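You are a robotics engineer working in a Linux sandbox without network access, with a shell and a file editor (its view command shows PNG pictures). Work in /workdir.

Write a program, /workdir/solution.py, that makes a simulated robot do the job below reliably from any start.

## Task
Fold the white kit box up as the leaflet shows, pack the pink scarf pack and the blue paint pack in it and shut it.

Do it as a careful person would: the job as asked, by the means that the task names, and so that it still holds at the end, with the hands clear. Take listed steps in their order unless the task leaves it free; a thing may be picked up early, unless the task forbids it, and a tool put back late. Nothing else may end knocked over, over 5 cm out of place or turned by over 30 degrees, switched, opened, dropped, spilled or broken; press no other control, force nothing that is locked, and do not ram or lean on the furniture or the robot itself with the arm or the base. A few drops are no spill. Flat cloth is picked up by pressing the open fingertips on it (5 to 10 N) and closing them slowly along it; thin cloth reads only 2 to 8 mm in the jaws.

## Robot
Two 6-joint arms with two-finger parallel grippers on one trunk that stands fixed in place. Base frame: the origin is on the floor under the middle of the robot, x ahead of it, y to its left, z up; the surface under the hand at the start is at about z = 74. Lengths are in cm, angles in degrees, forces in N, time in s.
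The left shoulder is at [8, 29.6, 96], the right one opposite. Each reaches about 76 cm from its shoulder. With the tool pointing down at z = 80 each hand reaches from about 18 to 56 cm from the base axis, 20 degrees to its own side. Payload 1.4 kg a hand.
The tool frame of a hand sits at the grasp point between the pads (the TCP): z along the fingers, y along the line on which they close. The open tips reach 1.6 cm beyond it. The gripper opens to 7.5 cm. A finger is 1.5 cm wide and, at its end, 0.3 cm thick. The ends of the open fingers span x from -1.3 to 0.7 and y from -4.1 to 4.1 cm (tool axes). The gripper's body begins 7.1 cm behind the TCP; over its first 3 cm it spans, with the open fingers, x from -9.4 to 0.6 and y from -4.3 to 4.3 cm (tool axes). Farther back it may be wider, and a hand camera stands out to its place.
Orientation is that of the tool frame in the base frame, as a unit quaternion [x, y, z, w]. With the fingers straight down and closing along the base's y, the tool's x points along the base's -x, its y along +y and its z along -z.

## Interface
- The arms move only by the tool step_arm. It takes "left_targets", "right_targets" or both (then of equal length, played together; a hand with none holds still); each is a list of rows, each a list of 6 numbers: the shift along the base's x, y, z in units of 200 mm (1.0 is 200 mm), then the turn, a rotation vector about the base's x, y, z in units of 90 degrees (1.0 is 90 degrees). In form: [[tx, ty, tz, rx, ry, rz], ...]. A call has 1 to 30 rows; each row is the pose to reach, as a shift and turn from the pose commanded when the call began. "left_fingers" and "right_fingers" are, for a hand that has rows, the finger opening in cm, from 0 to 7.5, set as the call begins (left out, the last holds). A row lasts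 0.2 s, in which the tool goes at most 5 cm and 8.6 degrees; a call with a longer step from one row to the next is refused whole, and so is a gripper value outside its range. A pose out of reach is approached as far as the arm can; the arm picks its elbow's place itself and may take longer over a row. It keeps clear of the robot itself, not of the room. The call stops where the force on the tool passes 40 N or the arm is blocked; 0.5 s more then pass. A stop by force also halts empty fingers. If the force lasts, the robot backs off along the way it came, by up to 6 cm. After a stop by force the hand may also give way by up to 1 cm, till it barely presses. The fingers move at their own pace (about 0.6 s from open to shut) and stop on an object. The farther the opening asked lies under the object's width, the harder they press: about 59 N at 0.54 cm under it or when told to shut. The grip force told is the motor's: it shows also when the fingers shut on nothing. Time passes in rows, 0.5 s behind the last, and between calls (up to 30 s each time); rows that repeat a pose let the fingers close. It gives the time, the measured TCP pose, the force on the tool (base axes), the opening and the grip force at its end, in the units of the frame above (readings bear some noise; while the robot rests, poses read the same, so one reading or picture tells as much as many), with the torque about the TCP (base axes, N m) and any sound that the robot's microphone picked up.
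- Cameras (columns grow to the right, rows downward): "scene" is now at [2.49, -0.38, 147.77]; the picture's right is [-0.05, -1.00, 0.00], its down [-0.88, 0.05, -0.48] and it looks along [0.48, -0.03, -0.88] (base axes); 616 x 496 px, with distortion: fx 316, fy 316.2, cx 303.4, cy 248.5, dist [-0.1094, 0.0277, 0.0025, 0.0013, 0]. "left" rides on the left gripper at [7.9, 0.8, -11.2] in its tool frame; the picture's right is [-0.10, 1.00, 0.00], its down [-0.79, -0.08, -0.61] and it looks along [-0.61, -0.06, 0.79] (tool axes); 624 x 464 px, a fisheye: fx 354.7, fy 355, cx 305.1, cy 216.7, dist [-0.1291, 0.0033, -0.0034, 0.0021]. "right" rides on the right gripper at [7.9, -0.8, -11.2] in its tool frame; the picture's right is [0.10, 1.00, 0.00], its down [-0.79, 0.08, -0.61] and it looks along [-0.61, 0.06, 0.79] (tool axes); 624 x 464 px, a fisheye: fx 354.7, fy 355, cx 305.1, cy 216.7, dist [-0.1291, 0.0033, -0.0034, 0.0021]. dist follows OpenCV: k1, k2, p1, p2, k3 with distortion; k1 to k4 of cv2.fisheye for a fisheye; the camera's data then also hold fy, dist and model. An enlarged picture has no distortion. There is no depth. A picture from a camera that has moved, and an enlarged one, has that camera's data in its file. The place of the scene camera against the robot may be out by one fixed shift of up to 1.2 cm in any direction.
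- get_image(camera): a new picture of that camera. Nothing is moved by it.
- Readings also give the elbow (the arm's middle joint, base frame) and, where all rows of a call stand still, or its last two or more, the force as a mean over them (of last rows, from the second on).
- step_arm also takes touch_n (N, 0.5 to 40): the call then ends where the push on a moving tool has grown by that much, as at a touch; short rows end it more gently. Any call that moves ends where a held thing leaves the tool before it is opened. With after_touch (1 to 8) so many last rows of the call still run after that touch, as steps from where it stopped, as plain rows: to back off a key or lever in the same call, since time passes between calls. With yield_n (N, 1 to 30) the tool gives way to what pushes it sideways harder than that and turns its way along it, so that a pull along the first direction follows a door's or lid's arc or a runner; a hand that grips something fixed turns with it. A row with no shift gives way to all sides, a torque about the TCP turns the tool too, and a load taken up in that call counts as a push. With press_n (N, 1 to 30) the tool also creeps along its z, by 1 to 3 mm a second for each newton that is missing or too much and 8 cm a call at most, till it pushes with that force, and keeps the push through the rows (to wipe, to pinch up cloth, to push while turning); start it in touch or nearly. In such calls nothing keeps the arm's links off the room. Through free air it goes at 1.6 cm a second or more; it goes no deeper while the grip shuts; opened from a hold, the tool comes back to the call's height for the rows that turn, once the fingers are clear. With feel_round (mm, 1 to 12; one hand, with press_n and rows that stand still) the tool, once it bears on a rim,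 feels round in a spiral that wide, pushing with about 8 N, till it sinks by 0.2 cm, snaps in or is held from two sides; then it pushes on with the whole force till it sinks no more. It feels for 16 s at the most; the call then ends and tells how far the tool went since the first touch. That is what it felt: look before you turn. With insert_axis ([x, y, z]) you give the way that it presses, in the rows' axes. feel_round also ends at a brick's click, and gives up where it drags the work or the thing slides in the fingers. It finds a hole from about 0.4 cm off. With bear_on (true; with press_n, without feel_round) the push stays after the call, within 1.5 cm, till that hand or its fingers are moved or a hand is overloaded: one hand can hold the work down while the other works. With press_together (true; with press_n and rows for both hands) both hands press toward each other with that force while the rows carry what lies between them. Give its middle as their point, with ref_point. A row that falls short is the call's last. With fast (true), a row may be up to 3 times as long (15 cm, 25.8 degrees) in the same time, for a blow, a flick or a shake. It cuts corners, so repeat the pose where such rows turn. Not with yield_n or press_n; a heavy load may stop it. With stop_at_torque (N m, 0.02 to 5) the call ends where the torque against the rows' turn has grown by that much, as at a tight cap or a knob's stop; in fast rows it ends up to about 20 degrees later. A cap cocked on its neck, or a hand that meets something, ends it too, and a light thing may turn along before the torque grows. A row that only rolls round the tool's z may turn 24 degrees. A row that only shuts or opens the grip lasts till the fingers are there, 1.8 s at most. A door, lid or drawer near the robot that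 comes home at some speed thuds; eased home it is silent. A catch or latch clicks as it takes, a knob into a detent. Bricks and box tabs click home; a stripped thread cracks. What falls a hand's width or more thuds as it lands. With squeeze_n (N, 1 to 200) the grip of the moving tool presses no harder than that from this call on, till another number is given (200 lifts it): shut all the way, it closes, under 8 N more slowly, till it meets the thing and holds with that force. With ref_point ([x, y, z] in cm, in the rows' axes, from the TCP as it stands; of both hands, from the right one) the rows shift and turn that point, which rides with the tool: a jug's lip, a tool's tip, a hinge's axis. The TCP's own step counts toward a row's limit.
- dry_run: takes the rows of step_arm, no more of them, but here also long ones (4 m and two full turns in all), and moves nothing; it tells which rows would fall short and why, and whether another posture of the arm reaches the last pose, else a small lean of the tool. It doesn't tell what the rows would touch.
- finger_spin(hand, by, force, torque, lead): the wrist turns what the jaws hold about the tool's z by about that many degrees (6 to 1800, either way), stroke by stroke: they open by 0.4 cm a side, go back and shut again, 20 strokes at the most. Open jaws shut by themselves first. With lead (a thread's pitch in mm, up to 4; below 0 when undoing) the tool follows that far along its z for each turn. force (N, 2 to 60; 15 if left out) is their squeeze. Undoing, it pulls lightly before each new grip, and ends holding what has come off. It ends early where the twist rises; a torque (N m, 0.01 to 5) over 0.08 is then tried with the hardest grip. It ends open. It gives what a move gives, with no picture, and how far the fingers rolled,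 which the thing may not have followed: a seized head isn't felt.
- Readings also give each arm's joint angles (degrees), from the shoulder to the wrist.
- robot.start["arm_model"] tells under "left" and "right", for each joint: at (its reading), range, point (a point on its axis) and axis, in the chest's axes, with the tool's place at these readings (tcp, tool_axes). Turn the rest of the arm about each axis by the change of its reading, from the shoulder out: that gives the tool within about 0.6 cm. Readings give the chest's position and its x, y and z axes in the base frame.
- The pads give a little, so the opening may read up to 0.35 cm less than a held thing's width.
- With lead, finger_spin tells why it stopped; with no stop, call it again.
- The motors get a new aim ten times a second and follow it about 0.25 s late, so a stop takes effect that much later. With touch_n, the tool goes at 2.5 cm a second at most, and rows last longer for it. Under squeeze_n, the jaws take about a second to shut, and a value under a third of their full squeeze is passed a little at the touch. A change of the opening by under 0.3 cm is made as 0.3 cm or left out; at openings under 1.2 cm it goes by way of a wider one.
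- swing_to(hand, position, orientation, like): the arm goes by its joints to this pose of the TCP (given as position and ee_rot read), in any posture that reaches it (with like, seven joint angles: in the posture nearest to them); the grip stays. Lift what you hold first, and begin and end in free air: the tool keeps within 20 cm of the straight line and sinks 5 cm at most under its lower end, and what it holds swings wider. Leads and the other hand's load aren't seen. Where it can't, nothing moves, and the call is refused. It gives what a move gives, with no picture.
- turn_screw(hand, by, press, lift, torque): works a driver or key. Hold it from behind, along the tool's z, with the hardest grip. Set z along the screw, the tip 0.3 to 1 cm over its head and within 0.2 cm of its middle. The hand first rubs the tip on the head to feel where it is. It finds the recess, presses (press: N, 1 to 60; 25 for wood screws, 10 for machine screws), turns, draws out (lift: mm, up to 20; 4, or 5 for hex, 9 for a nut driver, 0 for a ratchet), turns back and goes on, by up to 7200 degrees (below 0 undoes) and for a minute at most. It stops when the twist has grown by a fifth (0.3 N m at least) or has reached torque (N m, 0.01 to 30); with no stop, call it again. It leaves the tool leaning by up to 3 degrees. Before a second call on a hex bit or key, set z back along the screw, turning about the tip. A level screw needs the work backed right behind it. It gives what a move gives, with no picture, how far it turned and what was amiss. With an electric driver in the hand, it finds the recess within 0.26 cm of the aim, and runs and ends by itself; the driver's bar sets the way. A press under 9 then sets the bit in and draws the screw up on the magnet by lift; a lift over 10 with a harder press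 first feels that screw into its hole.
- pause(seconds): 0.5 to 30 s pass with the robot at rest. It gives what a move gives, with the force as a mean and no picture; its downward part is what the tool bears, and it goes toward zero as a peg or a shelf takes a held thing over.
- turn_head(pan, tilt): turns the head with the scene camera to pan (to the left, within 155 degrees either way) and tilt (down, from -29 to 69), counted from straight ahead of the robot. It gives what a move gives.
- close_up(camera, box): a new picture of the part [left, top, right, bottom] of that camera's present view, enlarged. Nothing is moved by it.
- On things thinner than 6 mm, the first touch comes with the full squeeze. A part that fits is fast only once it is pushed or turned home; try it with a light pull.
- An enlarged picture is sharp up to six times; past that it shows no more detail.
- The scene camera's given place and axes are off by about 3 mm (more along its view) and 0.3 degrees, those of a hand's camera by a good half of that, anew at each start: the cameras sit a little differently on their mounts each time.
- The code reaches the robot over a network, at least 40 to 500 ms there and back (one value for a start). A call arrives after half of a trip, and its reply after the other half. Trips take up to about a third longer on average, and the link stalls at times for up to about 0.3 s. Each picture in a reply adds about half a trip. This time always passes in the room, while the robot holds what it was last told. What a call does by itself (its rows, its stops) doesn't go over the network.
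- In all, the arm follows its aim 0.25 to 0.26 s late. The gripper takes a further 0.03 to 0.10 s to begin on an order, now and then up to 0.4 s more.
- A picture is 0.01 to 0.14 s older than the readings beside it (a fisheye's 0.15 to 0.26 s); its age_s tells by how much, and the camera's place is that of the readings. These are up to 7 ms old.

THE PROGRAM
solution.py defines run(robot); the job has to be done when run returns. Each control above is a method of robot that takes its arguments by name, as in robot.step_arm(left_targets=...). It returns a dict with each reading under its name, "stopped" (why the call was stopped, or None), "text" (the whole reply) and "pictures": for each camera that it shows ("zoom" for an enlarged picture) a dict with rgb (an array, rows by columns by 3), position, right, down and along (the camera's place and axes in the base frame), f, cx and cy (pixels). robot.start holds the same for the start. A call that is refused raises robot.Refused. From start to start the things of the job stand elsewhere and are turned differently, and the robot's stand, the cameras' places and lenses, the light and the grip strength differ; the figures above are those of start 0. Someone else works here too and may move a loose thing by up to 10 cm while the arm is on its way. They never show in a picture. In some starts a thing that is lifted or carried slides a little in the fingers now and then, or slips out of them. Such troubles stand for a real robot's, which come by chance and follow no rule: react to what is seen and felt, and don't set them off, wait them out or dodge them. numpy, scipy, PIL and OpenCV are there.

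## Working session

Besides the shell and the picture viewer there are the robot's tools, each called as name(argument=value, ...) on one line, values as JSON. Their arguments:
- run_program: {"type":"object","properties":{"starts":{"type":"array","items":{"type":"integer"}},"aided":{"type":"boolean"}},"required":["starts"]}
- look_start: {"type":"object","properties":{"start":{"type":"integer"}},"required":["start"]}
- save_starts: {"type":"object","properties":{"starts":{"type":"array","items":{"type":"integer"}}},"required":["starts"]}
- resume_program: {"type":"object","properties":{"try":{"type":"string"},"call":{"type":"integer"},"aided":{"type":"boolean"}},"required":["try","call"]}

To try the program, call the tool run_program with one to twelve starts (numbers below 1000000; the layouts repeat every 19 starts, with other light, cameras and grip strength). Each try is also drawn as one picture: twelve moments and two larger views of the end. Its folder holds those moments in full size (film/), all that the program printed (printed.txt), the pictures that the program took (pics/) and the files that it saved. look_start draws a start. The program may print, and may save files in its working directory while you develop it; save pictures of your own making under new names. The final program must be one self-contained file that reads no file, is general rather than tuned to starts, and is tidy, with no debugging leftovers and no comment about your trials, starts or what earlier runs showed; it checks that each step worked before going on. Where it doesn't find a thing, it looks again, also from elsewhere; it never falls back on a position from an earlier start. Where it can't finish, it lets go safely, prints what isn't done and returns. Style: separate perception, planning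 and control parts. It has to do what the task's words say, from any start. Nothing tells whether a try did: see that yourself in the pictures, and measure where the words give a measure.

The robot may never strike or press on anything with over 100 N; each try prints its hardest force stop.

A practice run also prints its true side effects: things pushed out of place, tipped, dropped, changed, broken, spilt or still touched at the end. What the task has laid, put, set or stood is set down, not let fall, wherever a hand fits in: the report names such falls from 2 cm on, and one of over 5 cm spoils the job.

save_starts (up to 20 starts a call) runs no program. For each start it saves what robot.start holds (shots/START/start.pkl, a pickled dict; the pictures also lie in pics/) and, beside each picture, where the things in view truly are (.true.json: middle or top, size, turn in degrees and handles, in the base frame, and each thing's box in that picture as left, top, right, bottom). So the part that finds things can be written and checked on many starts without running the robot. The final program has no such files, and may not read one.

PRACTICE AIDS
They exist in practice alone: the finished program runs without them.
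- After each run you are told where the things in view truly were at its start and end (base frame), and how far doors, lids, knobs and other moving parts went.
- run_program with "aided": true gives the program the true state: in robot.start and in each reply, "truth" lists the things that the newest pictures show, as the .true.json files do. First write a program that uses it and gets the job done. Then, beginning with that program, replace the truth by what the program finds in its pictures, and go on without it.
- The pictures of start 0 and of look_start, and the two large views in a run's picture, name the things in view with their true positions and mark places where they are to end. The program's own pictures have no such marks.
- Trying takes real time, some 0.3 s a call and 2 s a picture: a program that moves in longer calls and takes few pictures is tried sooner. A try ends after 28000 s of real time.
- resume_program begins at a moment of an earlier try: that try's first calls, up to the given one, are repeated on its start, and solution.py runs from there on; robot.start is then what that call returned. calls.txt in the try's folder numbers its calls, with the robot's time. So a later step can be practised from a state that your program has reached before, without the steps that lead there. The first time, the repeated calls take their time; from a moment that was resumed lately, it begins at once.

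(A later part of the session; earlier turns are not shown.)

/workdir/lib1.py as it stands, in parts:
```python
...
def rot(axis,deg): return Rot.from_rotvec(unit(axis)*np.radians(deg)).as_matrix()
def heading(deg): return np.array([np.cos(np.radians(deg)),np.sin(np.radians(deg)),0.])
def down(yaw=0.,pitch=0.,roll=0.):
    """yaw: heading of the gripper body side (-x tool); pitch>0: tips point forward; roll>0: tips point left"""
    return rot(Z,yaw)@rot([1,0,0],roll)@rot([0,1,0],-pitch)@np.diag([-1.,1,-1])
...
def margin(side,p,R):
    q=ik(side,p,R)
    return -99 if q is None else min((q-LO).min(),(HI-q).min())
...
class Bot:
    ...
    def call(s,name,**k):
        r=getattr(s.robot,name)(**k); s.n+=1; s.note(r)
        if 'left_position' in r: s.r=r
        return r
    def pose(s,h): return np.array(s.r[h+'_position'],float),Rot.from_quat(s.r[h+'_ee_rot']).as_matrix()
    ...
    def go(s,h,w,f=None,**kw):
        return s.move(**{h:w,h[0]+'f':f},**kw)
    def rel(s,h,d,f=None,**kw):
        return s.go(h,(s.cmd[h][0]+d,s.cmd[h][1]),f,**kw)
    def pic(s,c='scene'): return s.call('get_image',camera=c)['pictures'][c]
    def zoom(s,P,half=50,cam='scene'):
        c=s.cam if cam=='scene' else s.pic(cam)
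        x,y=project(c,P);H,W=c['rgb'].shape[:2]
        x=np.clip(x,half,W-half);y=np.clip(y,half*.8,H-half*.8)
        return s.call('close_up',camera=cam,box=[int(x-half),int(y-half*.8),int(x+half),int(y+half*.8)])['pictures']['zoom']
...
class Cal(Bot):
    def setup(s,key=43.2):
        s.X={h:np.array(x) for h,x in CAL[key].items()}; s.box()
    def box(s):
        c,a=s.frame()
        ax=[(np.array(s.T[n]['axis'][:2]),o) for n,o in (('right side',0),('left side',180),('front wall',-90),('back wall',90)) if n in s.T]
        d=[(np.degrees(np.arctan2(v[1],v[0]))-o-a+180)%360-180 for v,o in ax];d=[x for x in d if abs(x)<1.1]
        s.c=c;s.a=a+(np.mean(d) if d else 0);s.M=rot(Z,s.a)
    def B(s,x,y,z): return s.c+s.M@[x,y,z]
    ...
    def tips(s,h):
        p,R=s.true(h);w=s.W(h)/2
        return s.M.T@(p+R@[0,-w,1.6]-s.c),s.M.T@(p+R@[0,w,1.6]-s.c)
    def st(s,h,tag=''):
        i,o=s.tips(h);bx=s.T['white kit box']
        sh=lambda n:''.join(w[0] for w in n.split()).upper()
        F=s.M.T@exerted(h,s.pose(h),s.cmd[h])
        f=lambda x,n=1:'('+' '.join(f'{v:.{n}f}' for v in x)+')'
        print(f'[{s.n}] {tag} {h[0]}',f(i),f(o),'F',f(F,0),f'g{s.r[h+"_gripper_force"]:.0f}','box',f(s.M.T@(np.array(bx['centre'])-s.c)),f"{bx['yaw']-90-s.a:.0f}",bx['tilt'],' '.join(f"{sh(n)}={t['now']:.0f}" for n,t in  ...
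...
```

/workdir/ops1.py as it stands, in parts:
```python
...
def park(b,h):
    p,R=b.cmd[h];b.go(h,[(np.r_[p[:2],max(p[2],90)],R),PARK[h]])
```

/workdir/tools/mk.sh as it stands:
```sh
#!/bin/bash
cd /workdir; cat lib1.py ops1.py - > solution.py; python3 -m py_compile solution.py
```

```bash
cd /workdir && cat >> ops1.py <<'E'
def natural(b,h,pt,pitch,roll=0,spin=0):
    p=b.B(*pt);az=np.degrees(np.arctan2(p[1]-(30 if h=='left' else -30),p[0]-6))
    return down(az-b.a,pitch,roll)@rot(Z,spin)
def hold(b,h,pt,L,F=14):
    b.go(h,b.P(h,(*pt,9),L),0)
    b.go(h,[b.P(h,(*pt,1),L),b.P(h,(*pt,0),L)],step=2)
    z=b.tips(h)[0]
    b.go(h,b.P(h,z,L,F=-F*Z),step=1);b.st(h,'hold')
def unhold(b,h):
    b.go(h,b.pose(h),step=1);b.rel(h,9*Z)
def ear(b,h,su,sv,L,top=135,wait=5):
    b.box()
    def P(be,z=2.6,F=1,r=4.3,gap=.6):
        t=np.radians(be);d=np.array([su*np.cos(t),-sv*np.sin(t),0]);n=np.array([su*np.sin(t),sv*np.cos(t),0])
        return b.P(h,np.array([su*7.82,sv*8.9,z])+r*d+gap*n,L,F=-F*n)
    b.go(h,P(0,9,0,gap=2),0)
    b.go(h,P(0,2.6,0,gap=2),step=2)
    b.go(h,[P(t) for t in np.linspace(0,top,10)],step=1.5);b.st(h,'ear')
    b.call('pause',seconds=wait)
    b.go(h,[P(t,F=0) for t in np.linspace(top,60,5)]+[P(60,9,0)],step=2);b.st(h,'left it')
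E
tools/mk.sh <<'E'
def exp(b):
    b.pic();b.setup(40.0)
    hold(b,'right',(-3,-3),natural(b,'right',(-3,-3,0),18,10))
    ear(b,'left',1,1,natural(b,'left',(10,8,0),15,-10))
    unhold(b,'right');park(b,'left')
    hold(b,'right',(3,-4),natural(b,'right',(3,-4,0),18,15))
    ear(b,'left',-1,1,natural(b,'left',(-10,8,0),15,0))
    unhold(b,'right');park(b,'right')
    hold(b,'left',(0,3),natural(b,'left',(0,3,0),25,0))
    ear(b,'right',1,-1,natural(b,'right',(10,-8,0),18,10))
    ear(b,'right',-1,-1,natural(b,'right',(-10,-8,0),10,10))
    unhold(b,'left');park(b,'left');park(b,'right')
    b.pic();b.zoom(b.c,70)
E
```

```text
(no output)
```

resume_program(try="024_start16", call=47, aided=true)

```text
start 16: the program crashed; ended at 168 s after 26 calls; force stops 0; side effects: kit box right back ear is still touched; picture: runs/025_start16/film.png
truly, at the start (base frame, cm): white kit box middle [40.0, -0.3, 74.1], turned 141.0 degrees; pink scarf pack middle [65.1, -1.8, 75.0], turned 87.0 degrees; white kit box inside top [39.9, -0.4, 74.3], turned 141.0 degrees; blue paint pack middle [65.9, 16.3, 74.9], turned -165.0 degrees; white kit box back wall middle [33.3, -8.7, 74.1], turned to -0.0 degrees (shut 90.0, open 0.0); white kit box right front ear middle [38.0, 15.1, 74.1], turned to -0.0 degrees (shut 90.0, open 0.0); white kit box lid middle [26.9, -16.6, 74.1], turned to 0.0 degrees (shut 90.0, open 0.0); white kit box right back ear middle [24.6, -1.6, 74.1], turned to 0.0 degrees (shut 90.0, open 0.0); white kit box right side middle [31.2, 6.7, 74.1], turned to 0.0 degrees (shut 90.0, open 0.0); white kit box left back ear middle [42.0, -15.7, 74.1], turned to 0.0 degrees (shut 90.0, open 0.0); white kit box right lid wing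 middle [18.7, -10.5, 74.1], turned to 0.0 degrees (shut 90.0, open 0.0); white kit box left lid wing middle [34.6, -23.3, 74.1], turned to 0.0 degrees (shut 90.0, open 0.0); white kit box front wall middle [46.7, 8.0, 74.1], turned to -0.0 degrees (shut 90.0, open 0.0); white kit box wall top middle [48.5, 10.3, 74.1], turned to -0.0 degrees (shut 90.0, open 0.0); white kit box inner wall middle [50.3, 12.5, 74.1], turned to -0.0 degrees (shut 90.0, open 0.0); white kit box lid flap middle [20.8, -24.2, 74.1], turned to 0.0 degrees (shut 90.0, open 0.0)
truly, at the end (base frame, cm): white kit box middle [43.2, -0.2, 74.2], turned 143.0 degrees; pink scarf pack middle [65.1, -1.8, 75.0], turned 87.0 degrees; white kit box inside top [43.1, -0.4, 74.3], turned 143.0 degrees; blue paint pack middle [65.9, 16.3, 74.9], turned -165.0 degrees; white kit box right back ear middle [30.9, -4.2, 76.6], turned to 18.7 degrees (shut 90.0, open 0.0); white kit box back wall middle [36.8, -8.8, 74.1], turned to -0.0 degrees (shut 90.0, open 0.0); white kit box right lid wing middle [22.3, -11.2, 74.2], turned to 0.4 degrees (shut 90.0, open 0.0); white kit box right side middle [36.5, 4.8, 76.7], turned to 95.9 degrees (shut 90.0, open 0.0); white kit box left side middle [50.3, -5.6, 76.7], turned to 83.5 degrees (shut 90.0, open 0.0); white kit box lid middle [30.7, -17.0, 74.1], turned to 0.0 degrees (shut 90.0, open 0.0); white kit box front wall middle [49.6, 8.4, 74.2], turned to 0.1 degrees (shut 90.0, open 0.0); white kit box left front ear middle [56.8, 3.0, 76.7], turned to -0.8 degrees (shut 90.0, open 0.0); white kit box right front ear middle [43.2, 13.1, 76.6], turned to 9.6 degrees (shut 90.0, open 0.0); white kit box left back ear middle [44.0, -14.2, 76.7], turned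 to -0.7 degrees (shut 90.0, open 0.0); white kit box wall top middle [51.3, 10.7, 74.2], turned to 0.0 degrees (shut 90.0, open 0.0); white kit box inner wall middle [53.0, 13.0, 74.2], turned to 0.7 degrees (shut 90.0, open 0.0)
truly, parts that move: white kit box back wall turns from 90 (shut) to 0 (open) degrees: -0 at the start, -1.6 to 1.8 on the way, -0 at the end; white kit box right front ear turns from 90 (shut) to 0 (open) degrees: -0 at the start, -8.4 to 24.5 on the way, 9.6 at the end; white kit box lid turns from 90 (shut) to 0 (open) degrees: 0 at the start, -0.3 to 1.2 on the way, 0 at the end; white kit box right back ear turns from 90 (shut) to 0 (open) degrees: 0 at the start, -8.7 to 22.5 on the way, 18.7 at the end; white kit box right side turns from 90 (shut) to 0 (open) degrees: 0 at the start, 0 to 140.3 on the way, 95.9 at the end; white kit box left back ear turns from 90 (shut) to 0 (open) degrees: 0 at the start, -9.5 to 0.2 on the way, -0.7 at the end; white kit box right lid wing turns from 90 (shut) to 0 (open) degrees: 0 at the start, 0 to 0.4 on the way, 0.4 at the end; white kit box left lid wing turns from 90 (shut) to 0 (open) degrees: 0 at the start, 0 to 0.7 on the way, 0.7 at the end
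the arm would meet the other arm; shor
[20] left it l (-11.6 7.2 2.7) (-11.6 7.2 2.7) F (0 0 0) g42 box (0.2 -0.3 0.2) 1 0 BW=-2 IW=1 LBE=-1 LFE=-1 LLW=1 LS=84 L=1 RBE=22 RFE=10 RS=98
[23] STOP right p [44.27  0.02 86.05] p-cmd [ 16.27  38.02 -11.95] rot [18.22 -3.25 37.7 ] F [ 0.8  0.9 -1.1] w 0.0 right hand out of reach, approached as far as the arm can: row 1 (row 1: the arm would meet the other arm; sho
[24] STOP left p [29.18 -4.61 78.46] p-cmd [-7.35 -6.13 -6.18] rot [  7.89   6.71 -12.69] F [-2.   2.2  1.8] w 0.0 left hand out of reach, approached as far as the arm can: row 1 (row 1: the arm would meet the other arm; shor
[25] STOP left p [29.19 -4.61 78.46] p-cmd [-7.31 -6.16  2.92] rot [  7.81   6.64 -12.69] F [-2.6  1.7  1.2] w 0.0 left hand out of reach, approached as far as the arm can: row 1 (row 1: the arm would meet the other arm; shor
[26] STOP left p [29.43 -4.6  78.47] p-cmd [ 3.57 -4.64  4.05] rot [ -2.28   0.96 -12.02] F [ 0.4 -2.7  0.4] w 0.0 left hand out of reach, approached as far as the arm can: row 1 (row 1: the arm would meet the other arm; shor
[26] hold l (-9.2 5.2 2.7) (-9.2 5.2 2.7) F (0 0 0) g42 box (2.8 -2.9 0.2) 1 0 IW=1 LBE=-1 LFE=-1 LLW=1 LS=84 RBE=19 RFE=10 RS=96
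Traceback (most recent call last):
  File "solution.py", line 178, in run
    try: exp(b)
         ~~~^^^
  File "solution.py", line 264, in exp
    ear(b,'right',1,-1,natural(b,'right',(10,-8,0),18,10))
    ~~~^^^^^^^^^^^^^^^^^^^^^^^^^^^^^^^^^^^^^^^^^^^^^^^^^^^
  File "solution.py", line 250, in ear
    b.go(h,P(0,9,0,gap=2),0)
           ~^^^^^^^^^^^^^
  File "solution.py", line 249, in P
    return b.P(h,np.array([su*7.82,sv*8.9,z])+r*d+gap*n,L,F=-F*n)
           ~~~^^^^^^^^^^^^^^^^^^^^^^^^^^^^^^^^^^^^^^^^^^^^^^^^^^^
  File "solution.py", line 165, in P
    return s.aim(h,s.B(*pt)-R@at,R,None if F is None else s.M@F,at if fat is None else np.array(fat,float))
           ~~~~~^^^^^^^^^^^^^^^^^^^^^^^^^^^^^^^^^^^^^^^^^^^^^^^^^^^^^^^^^^^^^^^^^^^^^^^^^^^^^^^^^^^^^^^^^^^
  File "solution.py", line 156, in aim
    if q is None: raise RuntimeError(f'unreachable {h} {p} {R}')
                  ^^^^^^^^^^^^^^^^^^^^^^^^^^^^^^^^^^^^^^^^^^^^^^
RuntimeError: unreachable right [58.95  2.45 84.5 ] [[-0.8  -0.58  0.15]
 [-0.52  0.8   0.32]
 [-0.3   0.17 -0.94]]
```

```bash
cd /workdir && head -12 runs/025_start16/printed.txt | cut -c1-260; ls runs/025_start16/film; tools/mk.sh <<'E'
def exp(b):
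    rng=np.random.default_rng(0);out=[]
    def rnd(h,p):
        sg=1 if h=='left' else -1
        az=np.degrees(np.arctan2(p[1]-30*sg,p[0]-6))
        return down(az,rng.uniform(-15,40),rng.uniform(-40,40))@rot(Z,rng.uniform(-110,110))
    def rows(h,poses):
        c,C=b.cmd[h]
        return [[float(x) for x in np.r_[(p-c)/20,Rot.from_matrix(R@C.T).as_rotvec()/(np.pi/2)]] for p,R in poses]
    home={'left':(np.array([30,36,92.]),down(0,10)),'right':(np.array([30,-36,92.]),down(0,10))}
    n=0
    while n<330:
        mode='pair' if n%3 else 'body'
        P={}
        if mode=='pair':
            c=np.array([rng.uniform(28,48),rng.uniform(-15,15),rng.uniform(75,84)])
            d=heading(rng.uniform(20,160))
            A={'left':(c+15*d,c+rng.uniform(-2,2,3)),'right':(c-15*d,c+rng.uniform(-2,2,3))}
            for h in A:
                R=rnd(h,A[h][1]);P[h]=[(A[h][0]+(A[h][1]-A[h][0])*t,R) for t in np.linspace(0,1,28)]
        else:
            h='left' if n%2 else 'right'
            e=np.array([rng.uniform(10,16),rng.uniform(-25,25),rng.uniform(75,86)]);R=rnd(h,e+[10,0,0])
            P[h]=[(e+[26*(1-t),0,0],R) for t in np.linspace(0,1,28)]
        if min(margin(h,*w) for h in P for w in P[h][:20:3])<3: continue
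        n+=1
        try: r=b.robot.dry_run(**{h+'_targets':rows(h,P[h]) for h in P})
        except b.robot.Refused as e: print('ref',e);continue
        out.append((mode,P,r['text']))
    pickle.dump(out,open('dry.pkl','wb'))
    for o in out[:5]: print(o[0],o[2][:500])
E
```

```text
[4] hold r (-3.1 -2.9 0.1) (-3.1 -2.9 0.1) F (-0 0 -13) g38 box (0.0 0.0 0.1) -1 0 LBE=-1 LFE=-1 LLW=1 LS=84 RBE=-1 RFE=-1 RS=83
[7] ear l (10.1 6.6 2.7) (10.1 6.6 2.7) F (-9 -2 -3) g42 box (-1.1 -0.2 0.4) 1 2 BW=2 FW=-7 IW=1 LBE=-1 LFE=-1 LLW=1 LS=84 RBE=-1 RFE=24 RS=109 WT=5
[9] left it l (10.7 5.6 8.5) (10.7 5.6 8.5) F (-0 1 2) g42 box (-1.2 -0.3 0.1) 1 0 IW=1 LBE=-1 LFE=-1 LLW=1 LS=84 RBE=-1 RFE=10 RS=84 WT=1
[15] hold r (2.8 -3.7 0.0) (2.8 -3.7 0.0) F (-0 0 -13) g38 box (-1.1 -0.2 0.1) 1 0 IW=1 LBE=-1 LFE=-1 LLW=1 LS=84 RBE=-1 RFE=10 RS=84 WT=1
[16] STOP left p [23.7   1.09 86.19] p-cmd [0.57 4.44 1.46] rot [-0.16  0.78  5.91] F [-2.4  6.1 -1.9] w 0.0 left hand out of reach, approached as far as the arm can: row 10 (row 10: the arm would meet the other arm; sh
[18] STOP left p [26.43 -5.18 78.42] p-cmd [-4.99 -4.71  0.29] rot [-2.19  5.07 -2.04] F [-6.9 -0.2  3.4] w 0.0 left hand out of reach, approached as far as the arm can: row 8 (row 8: the arm would meet the other arm; shor
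[18] ear l (-11.6 7.3 2.7) (-11.6 7.3 2.7) F (0 0 0) g42 box (0.2 -0.3 0.2) 1 0 BW=-2 IW=1 LBE=-1 LFE=-1 LLW=1 LS=84 L=1 RBE=22 RFE=10 RS=98
[20] STOP left p [26.49 -5.17 78.42] p-cmd [-1.91  0.23 -6.4 ] rot [-0.42  5.82 -1.86] F [-6.9 -0.7  2.8] w 0.0 left hand out of reach, approached as far as the arm can: row 1 (row 1: the arm would meet the other arm; shor
[20] left it l (-11.6 7.2 2.7) (-11.6 7.2 2.7) F (0 0 0) g42 box (0.2 -0.3 0.2) 1 0 BW=-2 IW=1 LBE=-1 LFE=-1 LLW=1 LS=84 L=1 RBE=22 RFE=10 RS=98
[23] STOP right p [44.27  0.02 86.05] p-cmd [ 16.27  38.02 -11.95] rot [18.22 -3.25 37.7 ] F [ 0.8  0.9 -1.1] w 0.0 right hand out of reach, approached as far as the arm can: row 1 (row 1: the arm would meet the other arm; sho
[24] STOP left p [29.18 -4.61 78.46] p-cmd [-7.35 -6.13 -6.18] rot [  7.89   6.71 -12.69] F [-2.   2.2  1.8] w 0.0 left hand out of reach, approached as far as the arm can: row 1 (row 1: the arm would meet the other arm; shor
[25] STOP left p [29.19 -4.61 78.46] p-cmd [-7.31 -6.16  2.92] rot [  7.81   6.64 -12.69] F [-2.6  1.7  1.2] w 0.0 left hand out of reach, approached as far as the arm can: row 1 (row 1: the arm would meet the other arm; shor
00_0s.png
01_12s.png
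02_24s.png
03_35s.png
04_62s.png
05_74s.png
06_91s.png
07_119s.png
08_119s.png
09_137s.png
10_154s.png
11_168s.png
```

View /workdir/runs/025_start16/film.png

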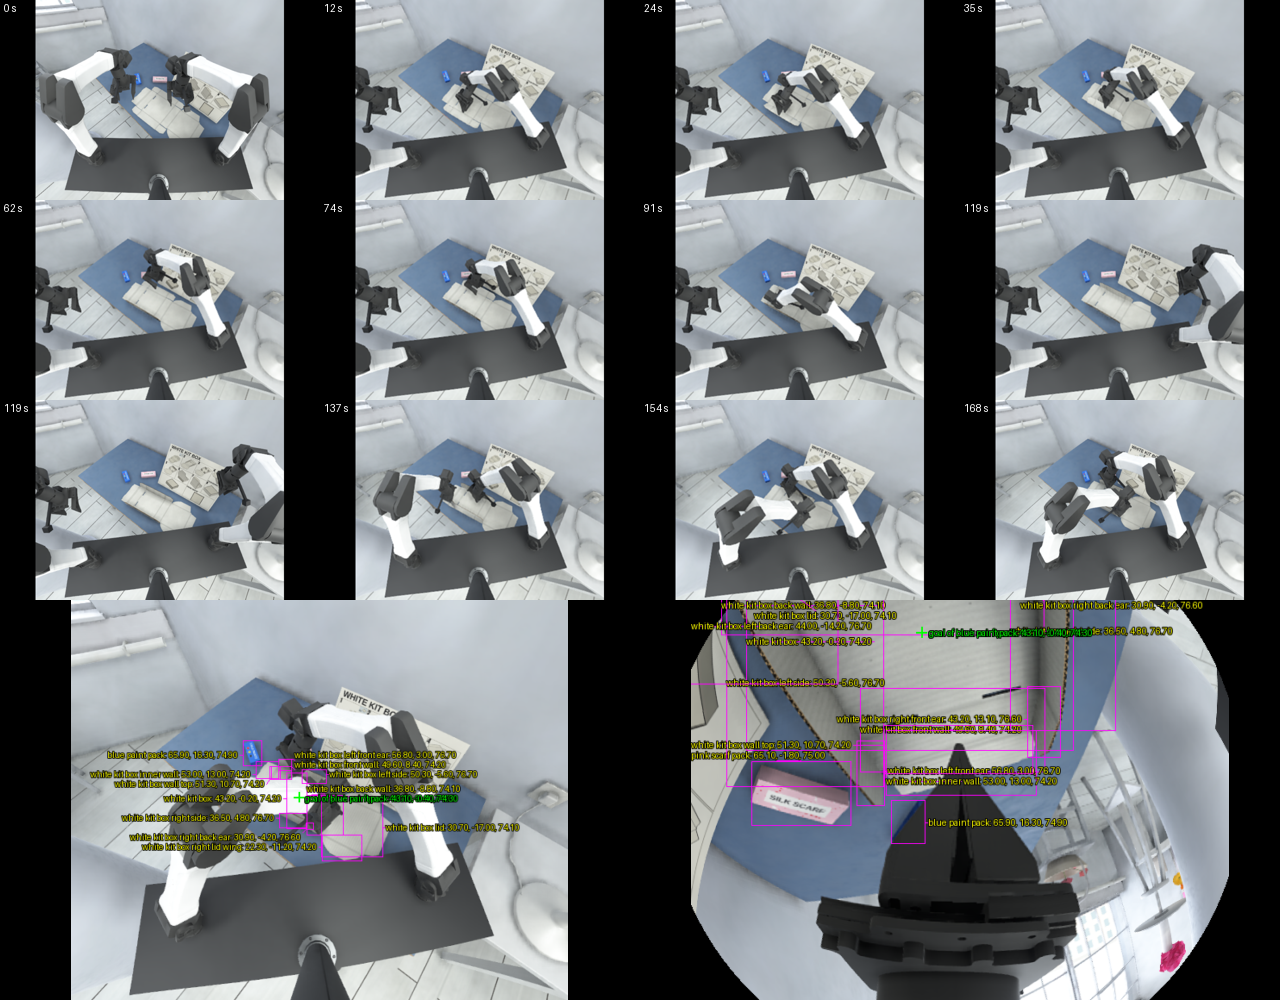

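run_program(starts=[16], aided=true)

```text
start 16: the program ran to its end; ended at 20 s after 330 calls; force stops 0; side effects: none; picture: runs/026_start16/film.png
truly, at the start (base frame, cm): white kit box middle [40.0, -0.3, 74.1], turned 141.0 degrees; pink scarf pack middle [65.1, -1.8, 75.0], turned 87.0 degrees; white kit box inside top [39.9, -0.4, 74.3], turned 141.0 degrees; blue paint pack middle [65.9, 16.3, 74.9], turned -165.0 degrees; white kit box back wall middle [33.3, -8.7, 74.1], turned to -0.0 degrees (shut 90.0, open 0.0); white kit box right front ear middle [38.0, 15.1, 74.1], turned to -0.0 degrees (shut 90.0, open 0.0); white kit box lid middle [26.9, -16.6, 74.1], turned to 0.0 degrees (shut 90.0, open 0.0); white kit box right back ear middle [24.6, -1.6, 74.1], turned to 0.0 degrees (shut 90.0, open 0.0); white kit box right side middle [31.2, 6.7, 74.1], turned to 0.0 degrees (shut 90.0, open 0.0); white kit box left back ear middle [42.0, -15.7, 74.1], turned to 0.0 degrees (shut 90.0, open 0.0); white kit box right lid wing middle [18.7, -10.5, 74.1], turned to 0.0 degrees (shut 90.0, open 0.0); white kit box left lid wing middle [34.6, -23.3, 74.1], turned to 0.0 degrees (shut 90.0, open 0.0); white kit box front wall middle [46.7, 8.0, 74.1], turned to -0.0 degrees (shut 90.0, open 0.0); white kit box wall top middle [48.5, 10.3, 74.1], turned to -0.0 degrees (shut 90.0, open 0.0); white kit box inner wall middle [50.3, 12.5, 74.1], turned to -0.0 degrees (shut 90.0, open 0.0); white kit box lid flap middle [20.8, -24.2, 74.1], turned to 0.0 degrees (shut 90.0, open 0.0)
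truly, at the end (base frame, cm): white kit box middle [40.0, -0.3, 74.1], turned 141.0 degrees; pink scarf pack middle [65.1, -1.8, 75.0], turned 87.0 degrees; white kit box inside top [39.9, -0.4, 74.3], turned 141.0 degrees; blue paint pack middle [65.9, 16.3, 74.9], turned -165.0 degrees; white kit box back wall middle [33.3, -8.7, 74.1], turned to -0.0 degrees (shut 90.0, open 0.0); white kit box right front ear middle [38.0, 15.1, 74.1], turned to -0.0 degrees (shut 90.0, open 0.0); white kit box lid middle [26.9, -16.6, 74.1], turned to 0.0 degrees (shut 90.0, open 0.0); white kit box right back ear middle [24.6, -1.6, 74.1], turned to 0.0 degrees (shut 90.0, open 0.0); white kit box right side middle [31.2, 6.7, 74.1], turned to 0.0 degrees (shut 90.0, open 0.0); white kit box left back ear middle [42.0, -15.7, 74.1], turned to 0.0 degrees (shut 90.0, open 0.0); white kit box right lid wing middle [18.7, -10.5, 74.1], turned to 0.0 degrees (shut 90.0, open 0.0); white kit box left lid wing middle [34.6, -23.3, 74.1], turned to 0.0 degrees (shut 90.0, open 0.0); white kit box front wall middle [46.7, 8.0, 74.1], turned to -0.0 degrees (shut 90.0, open 0.0); white kit box wall top middle [48.5, 10.3, 74.1], turned to -0.0 degrees (shut 90.0, open 0.0); white kit box inner wall middle [50.3, 12.5, 74.1], turned to -0.0 degrees (shut 90.0, open 0.0); white kit box lid flap middle [20.8, -24.2, 74.1], turned to 0.0 degrees (shut 90.0, open 0.0)
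truly, parts that move: white kit box back wall turns from 90 (shut) to 0 (open) degrees: -0 at the start, -0 to -0 on the way, -0 at the end; white kit box right front ear turns from 90 (shut) to 0 (open) degrees: -0 at the start, -0 to -0 on the way, -0 at the end; white kit box lid turns from 90 (shut) to 0 (open) degrees: 0 at the start, 0 to 0 on the way, 0 at the end; white kit box right back ear turns from 90 (shut) to 0 (open) degrees: 0 at the start, 0 to 0 on the way, 0 at the end; white kit box right side turns from 90 (shut) to 0 (open) degrees: 0 at the start, 0 to 0 on the way, 0 at the end; white kit box left back ear turns from 90 (shut) to 0 (open) degrees: 0 at the start, 0 to 0 on the way, 0 at the end; white kit box right lid wing turns from 90 (shut) to 0 (open) degrees: 0 at the start, 0 to 0 on the way, 0 at the end; white kit box left lid wing turns from 90 (shut) to 0 (open) degrees: 0 at the start, 0 to 0 on the way, 0 at the end
body right hand would fall short: row 24, 25, 26, 27, 28 (row 24: the arm would meet the robot's body; short by 1.0 cm and 0.0 degrees; no clear posture reaches the last pose from here)
pair left hand would fall short: row 1, 2, 3, 4, 5, 6, 7, 8, 9, 10, 11 (row 1: the arm would meet the robot's body; short by 1.2 cm and 2.0 degrees; another posture of the arm reaches the last pose)
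right hand would fall short: row 10 (row 10: the arm would meet the other arm; short by 0.3 cm and 0.0 degrees; another posture of the arm reaches the last pose)
pair every row is in reach
body left hand would fall short: row 17, 18, 19, 20, 21, 22, 23, 24, 25, 26, 27, 28 (row 17: the arm would meet the robot's body; short by 1.0 cm and 0.0 degrees; no clear posture reaches the last pose from here)
pair left hand would fall short: row 1 (row 1: the arm would meet the other arm; short by 7.4 cm and 53.0 degrees; another posture of the arm reaches the last pose)
right hand would fall short: row 1 (row 1: the arm would meet the other arm; short by 9.8 cm and 23.0 degrees; no clear posture reaches the last pose from here; it does with the tool turned by [15.0, 3.0, -2.0] degrees about the base axes)
```

```bash
cd /workdir; ls; cat lib1.py
```

```text
__pycache__
lib0.py
lib1.py
ops1.py
pics
runs
shots
solution.py
start0
tools
import json, pickle, time
import numpy as np
from scipy.spatial.transform import Rotation as Rot, Slerp
np.set_printoptions(precision=2, suppress=True, linewidth=200)
Z=np.array([0,0,1.])
def unit(v):
    v=np.asarray(v,float); return v/np.linalg.norm(v)
def rot(axis,deg): return Rot.from_rotvec(unit(axis)*np.radians(deg)).as_matrix()
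def heading(deg): return np.array([np.cos(np.radians(deg)),np.sin(np.radians(deg)),0.])
def down(yaw=0.,pitch=0.,roll=0.):
    """yaw: heading of the gripper body side (-x tool); pitch>0: tips point forward; roll>0: tips point left"""
    return rot(Z,yaw)@rot([1,0,0],roll)@rot([0,1,0],-pitch)@np.diag([-1.,1,-1])
def ik(side,p,R):
    sg=1 if side=='left' else -1
    W=np.asarray(p)+R@[-4.4,0,-16.63]-[6,30*sg,96]
    az=np.arctan2(W[1],W[0]); r=heading(np.degrees(az)); n=np.cross(Z,r)
    s=R[:,2]@n; d=unit(R[:,2]-s*n)
    e3=np.degrees(np.arctan2(d[2],d@r))
    if e3>90: e3-=360
    x=W@r-2-7.4*(d@r); z=W[2]-7.4*d[2]; L=np.hypot(x,z)
    c=(L*L+26.4**2-25.23**2)/(2*L*26.4)
    if abs(c)>1: return None
    e1=np.arctan2(z,x)+np.arccos(c)
    e2=np.degrees(np.arctan2(z-26.4*np.sin(e1),x-26.4*np.cos(e1))); e1=np.degrees(e1)
    q2=90-e1; q4=103.77-q2-e2; q5=90-q2-q4-e3
    a=np.cross(d,n)
    rho=np.degrees(np.arctan2(R[:,0]@np.cross(R[:,2],-a),-R[:,0]@a))
    return np.array([-sg*np.degrees(az),q2,q4,q5,90+sg*np.degrees(np.arcsin(s)),-sg*rho])
LO=np.array([-148,-88,2,-88,2,-118.]);HI=np.array([173,118,175,88,178,118.])
def margin(side,p,R):
    q=ik(side,p,R)
    return -99 if q is None else min((q-LO).min(),(HI-q).min())
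def fk(side,q):
    sg=1 if side=='left' else -1
    r=heading(-sg*q[0]); n=np.cross(Z,r)
    e=lambda a:r*np.cos(np.radians(a))+Z*np.sin(np.radians(a))
    P0=np.array([6,30*sg,96.]);P1=P0+2*r;P2=P1+26.4*e(90-q[1]);P3=P2+25.23*e(103.77-q[1]-q[2])
    d=e(90-q[1]-q[2]-q[3]);W=P3+7.4*d;a=np.cross(d,n)
    z=rot(a,sg*(q[4]-90))@d;x=rot(z,-sg*q[5])@-a
    R=np.stack([x,np.cross(z,x),z],1)
    return W-R@[-4.4,0,-16.63],R,np.array([P0,P1,P2,P3,W,W]),np.array([-sg*Z,n,n,n,sg*a,-sg*z])
KQ=np.array([80,80,80,10,10,10.])
def loaded(side,p,R,F,at=(0,0,1.6)):
    q=ik(side,p,R);_,_,P,A=fk(side,q);c=p+R@at
    tau=np.einsum('ij,ij->i',A,np.cross((c-P)/100,F))
    return fk(side,q+np.degrees(tau/KQ))[:2]
def exerted(side,pose,cmd,at=(0,0,1.6)):
    q=ik(side,*pose);qc=ik(side,*cmd);_,_,P,A=fk(side,q);c=pose[0]+pose[1]@at
    J=np.cross(A,(c-P)/100);w=1/np.array([.6,.9,1.1,.07,.06,.06])
    return np.linalg.lstsq(J*w[:,None],np.radians(qc-q)*KQ*w,rcond=None)[0]
def project(p,P):
    d=np.asarray(P)-np.array(p['position']);z=d@np.array(p['along']);x=d@np.array(p['right'])/z;y=d@np.array(p['down'])/z
    if p.get('model')=='radial':
        k1,k2,p1,p2,k3=p['dist'];r2=x*x+y*y;s=1+k1*r2+k2*r2*r2+k3*r2**3
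        x,y=x*s+2*p1*x*y+p2*(r2+2*x*x),y*s+p1*(r2+2*y*y)+2*p2*x*y
    elif p.get('model')=='fisheye':
        r=np.hypot(x,y)+1e-9;t=np.arctan(r);k=p['dist'];s=t*(1+k[0]*t**2+k[1]*t**4+k[2]*t**6+k[3]*t**8)/r
        x,y=x*s,y*s
    return np.stack([x*p['f']+p['cx'],y*p.get('fy',p['f'])+p['cy']],-1)

def grav(h,q):
    p,R,P,A=fk(h,q)
    pts=[(P[1]+P[2])/2,(P[2]+P[3])/2,(P[3]+P[4])/2,P[4]+R@[0,0,6]];ms=[1.5,1.,.45,.9]
    tau=np.zeros(6)
    for j in range(1,6):
        for k,(x,m) in enumerate(zip(pts,ms)):
            if k>=min(j-1,3): tau[j]+=A[j]@np.cross((x-P[j])/100,-9.81*m*Z)
    return tau
G0=np.array([0,.05,.15,.35,1.2,0])
CAL={43.2:{'right':[0.092, 0.243, -0.88, 0.885, 1.017, -2.671, -0.038, 0.004, 0.16, -0.128, -0.252, -0.027, 0.387, 0.316, 0.04, 0.0, -0.022, -0.028, 0.099, -0.134, 0.0],
'left':[-0.342, 0.816, -1.251, 1.21, 0.554, 1.392, -0.155, -0.054, 0.032, 0.018, -0.274, -0.007, 0.356, -0.015, 0.008, 0.0, -0.037, 0.007, 0.024, 0.089, 0.0]},
40.0:{'right':[-0.213, -0.453, 0.029, 0.204, 0.883, 0.692, -0.047, -0.036, 0.096, -0.101, -0.331, 0.012, 0.159, 0.171, 0.056, 0.0, 0.014, -0.09, 0.006, -0.165, 0.0],
'left':[-0.395, -1.11, 0.004, -1.13, -0.991, 2.553, -0.179, -0.228, 0.124, 0.214, -0.111, 0.006, 0.017, 0.142, -0.051, 0.0, 0.049, 0.045, 0.011, -0.078, 0.0]}}
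class Bot:
    def __init__(s,robot):
        s.robot=robot; s.r=robot.start; s.log=[]; s.n=0; s.cam=None; s.T={}
        s.cmd={h:s.pose(h) for h in ('left','right')}
        s.note(s.r)
    def note(s,r):
        if 'scene' in r.get('pictures',{}): s.cam=r['pictures']['scene']
        for t in r.get('truth',[]) or []: s.T[t['name'].replace('white kit box ','')]=t
        s.log.append({k:v for k,v in r.items() if k!='pictures'})
        return r
    def call(s,name,**k):
        r=getattr(s.robot,name)(**k); s.n+=1; s.note(r)
        if 'left_position' in r: s.r=r
        return r
    def pose(s,h): return np.array(s.r[h+'_position'],float),Rot.from_quat(s.r[h+'_ee_rot']).as_matrix()
    def force(s,h): return np.array(s.r[h+'_contact_force'])
    def show(s,h,tag=''):
        p,R=s.pose(h);c,C=s.cmd[h]
        print(f'[{s.n}] {tag} {h} p',p,'p-cmd',p-c,'rot',np.degrees(Rot.from_matrix(R@C.T).as_rotvec()),'F',s.force(h),'w',s.r[h+'_gripper_width'],*[l[:110] for l in s.r['text'].split('\n') if not l.startswith(('left_','right_','clock','chest','head','left joints','right joints'))])
    def move(s,left=None,right=None,lf=None,rf=None,step=4.,turn=8.,hold=0,**kw):
        paths={h:[s.cmd[h]]+[(np.asarray(p,float),R) for p,R in (w if isinstance(w,list) else [w])] for h,w in (('left',left),('right',right)) if w is not None}
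        rows={h:[] for h in paths}
        for i in range(1,len(next(iter(paths.values())))):
            n=1
            for h,P in paths.items():
                n=max(n,int(np.ceil(np.linalg.norm(P[i][0]-P[i-1][0])/step-1e-6)),int(np.ceil(np.degrees(Rot.from_matrix(P[i][1]@P[i-1][1].T).magnitude())/turn-1e-6)))
            for h,P in paths.items():
                rv=Rot.from_matrix(P[i][1]@P[i-1][1].T).as_rotvec()
                for k in range(1,n+1):
                    rows[h].append((P[i-1][0]+(P[i][0]-P[i-1][0])*k/n,Rot.from_rotvec(rv*k/n).as_matrix()@P[i-1][1]))
        for h in rows: rows[h]+=[rows[h][-1]]*hold
        N=len(next(iter(rows.values())))
        for a in range(0,N,30):
            k=dict(kw)
            for h in rows:
                c,C=s.cmd[h]
                k[h+'_targets']=[[float(x) for x in np.r_[(p-c)/20,Rot.from_matrix(R@C.T).as_rotvec()/(np.pi/2)]] for p,R in rows[h][a:a+30]]
                f=lf if h=='left' else rf
                if f is not None: k[h+'_fingers']=float(f)
            r=s.call('step_arm',**k)
            for h in rows:
                s.cmd[h]=rows[h][a:a+30][-1]
                if r['stopped'] or 'press_n' in kw or any(x.startswith(h+' hand out') for x in r):
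                    if 'press_n' not in kw: s.show(h,'STOP')
                    s.cmd[h]=s.pose(h)
            s.log[-1]['cmd']=dict(s.cmd)
            if r['stopped']: break
        return r
    def go(s,h,w,f=None,**kw):
        return s.move(**{h:w,h[0]+'f':f},**kw)
    def rel(s,h,d,f=None,**kw):
        return s.go(h,(s.cmd[h][0]+d,s.cmd[h][1]),f,**kw)
    def pic(s,c='scene'): return s.call('get_image',camera=c)['pictures'][c]
    def zoom(s,P,half=50,cam='scene'):
        c=s.cam if cam=='scene' else s.pic(cam)
        x,y=project(c,P);H,W=c['rgb'].shape[:2]
        x=np.clip(x,half,W-half);y=np.clip(y,half*.8,H-half*.8)
        return s.call('close_up',camera=cam,box=[int(x-half),int(y-half*.8),int(x+half),int(y+half*.8)])['pictures']['zoom']
    def head(s,pan,tilt):
        s.call('turn_head',pan=pan,tilt=tilt); return s.pic()
    def frame(s):
        b=s.T['white kit box'];a=b['yaw']-90
        return np.r_[b['centre'][:2],74.],a
    def angles(s,tag=''):
        b=s.T['white kit box']
        sh=lambda n:''.join(w[0] for w in n.split()).upper()
        print(f'[{s.n}] {tag} box',b['centre'],b['yaw'],b['tilt'],' '.join(f"{sh(n)}={t['now']:.0f}" for n,t in sorted(s.T.items()) if 'now' in t and abs(t['now'])>.4))
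    def save(s): pickle.dump(s.log,open('log.pkl','wb'))

class Cal(Bot):
    def setup(s,key=43.2):
        s.X={h:np.array(x) for h,x in CAL[key].items()}; s.box()
    def box(s):
        c,a=s.frame()
        ax=[(np.array(s.T[n]['axis'][:2]),o) for n,o in (('right side',0),('left side',180),('front wall',-90),('back wall',90)) if n in s.T]
        d=[(np.degrees(np.arctan2(v[1],v[0]))-o-a+180)%360-180 for v,o in ax];d=[x for x in d if abs(x)<1.1]
        s.c=c;s.a=a+(np.mean(d) if d else 0);s.M=rot(Z,s.a)
    def B(s,x,y,z): return s.c+s.M@[x,y,z]
    def true(s,h):
        x=s.X[h];q=ik(h,*s.pose(h));p,R,_,_=fk(h,q+x[:6]+(G0+x[15:])*grav(h,q));return p+x[12:15],R
    def aim(s,h,p,R,F=None,at=(0,0,1.6)):
        x=s.X[h];q=ik(h,p-x[12:15],R)
        if q is None: raise RuntimeError(f'unreachable {h} {p} {R}')
        if min((q-LO).min(),(HI-q).min())<0: print('LIMIT',h,q)
        _,_,P,A=fk(h,q)
        q=q-x[:6]-(G0+x[15:])*grav(h,q)
        if F is not None: q=q+np.degrees(np.einsum('ij,ij->i',A,np.cross((p+R@at-P)/100,F))/KQ)
        return fk(h,q)[:2]
    def P(s,h,pt,L,at=(0,0,1.6),F=None,fat=None):
        """box-frame point pt for the tool point at; L orientation in box frame"""
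        R=s.M@L;at=np.array(at,float)
        return s.aim(h,s.B(*pt)-R@at,R,None if F is None else s.M@F,at if fat is None else np.array(fat,float))
    def W(s,h): return s.r[h+'_gripper_width']
    def tips(s,h):
        p,R=s.true(h);w=s.W(h)/2
        return s.M.T@(p+R@[0,-w,1.6]-s.c),s.M.T@(p+R@[0,w,1.6]-s.c)
    def st(s,h,tag=''):
        i,o=s.tips(h);bx=s.T['white kit box']
        sh=lambda n:''.join(w[0] for w in n.split()).upper()
        F=s.M.T@exerted(h,s.pose(h),s.cmd[h])
        f=lambda x,n=1:'('+' '.join(f'{v:.{n}f}' for v in x)+')'
        print(f'[{s.n}] {tag} {h[0]}',f(i),f(o),'F',f(F,0),f'g{s.r[h+"_gripper_force"]:.0f}','box',f(s.M.T@(np.array(bx['centre'])-s.c)),f"{bx['yaw']-90-s.a:.0f}",bx['tilt'],' '.join(f"{sh(n)}={t['now']:.0f}" for n,t in sorted(s.T.items()) if 'now' in t and abs(t['now'])>.6))
def run(robot):
    b=Cal(robot)
    try: exp(b)
    finally: b.save()
```

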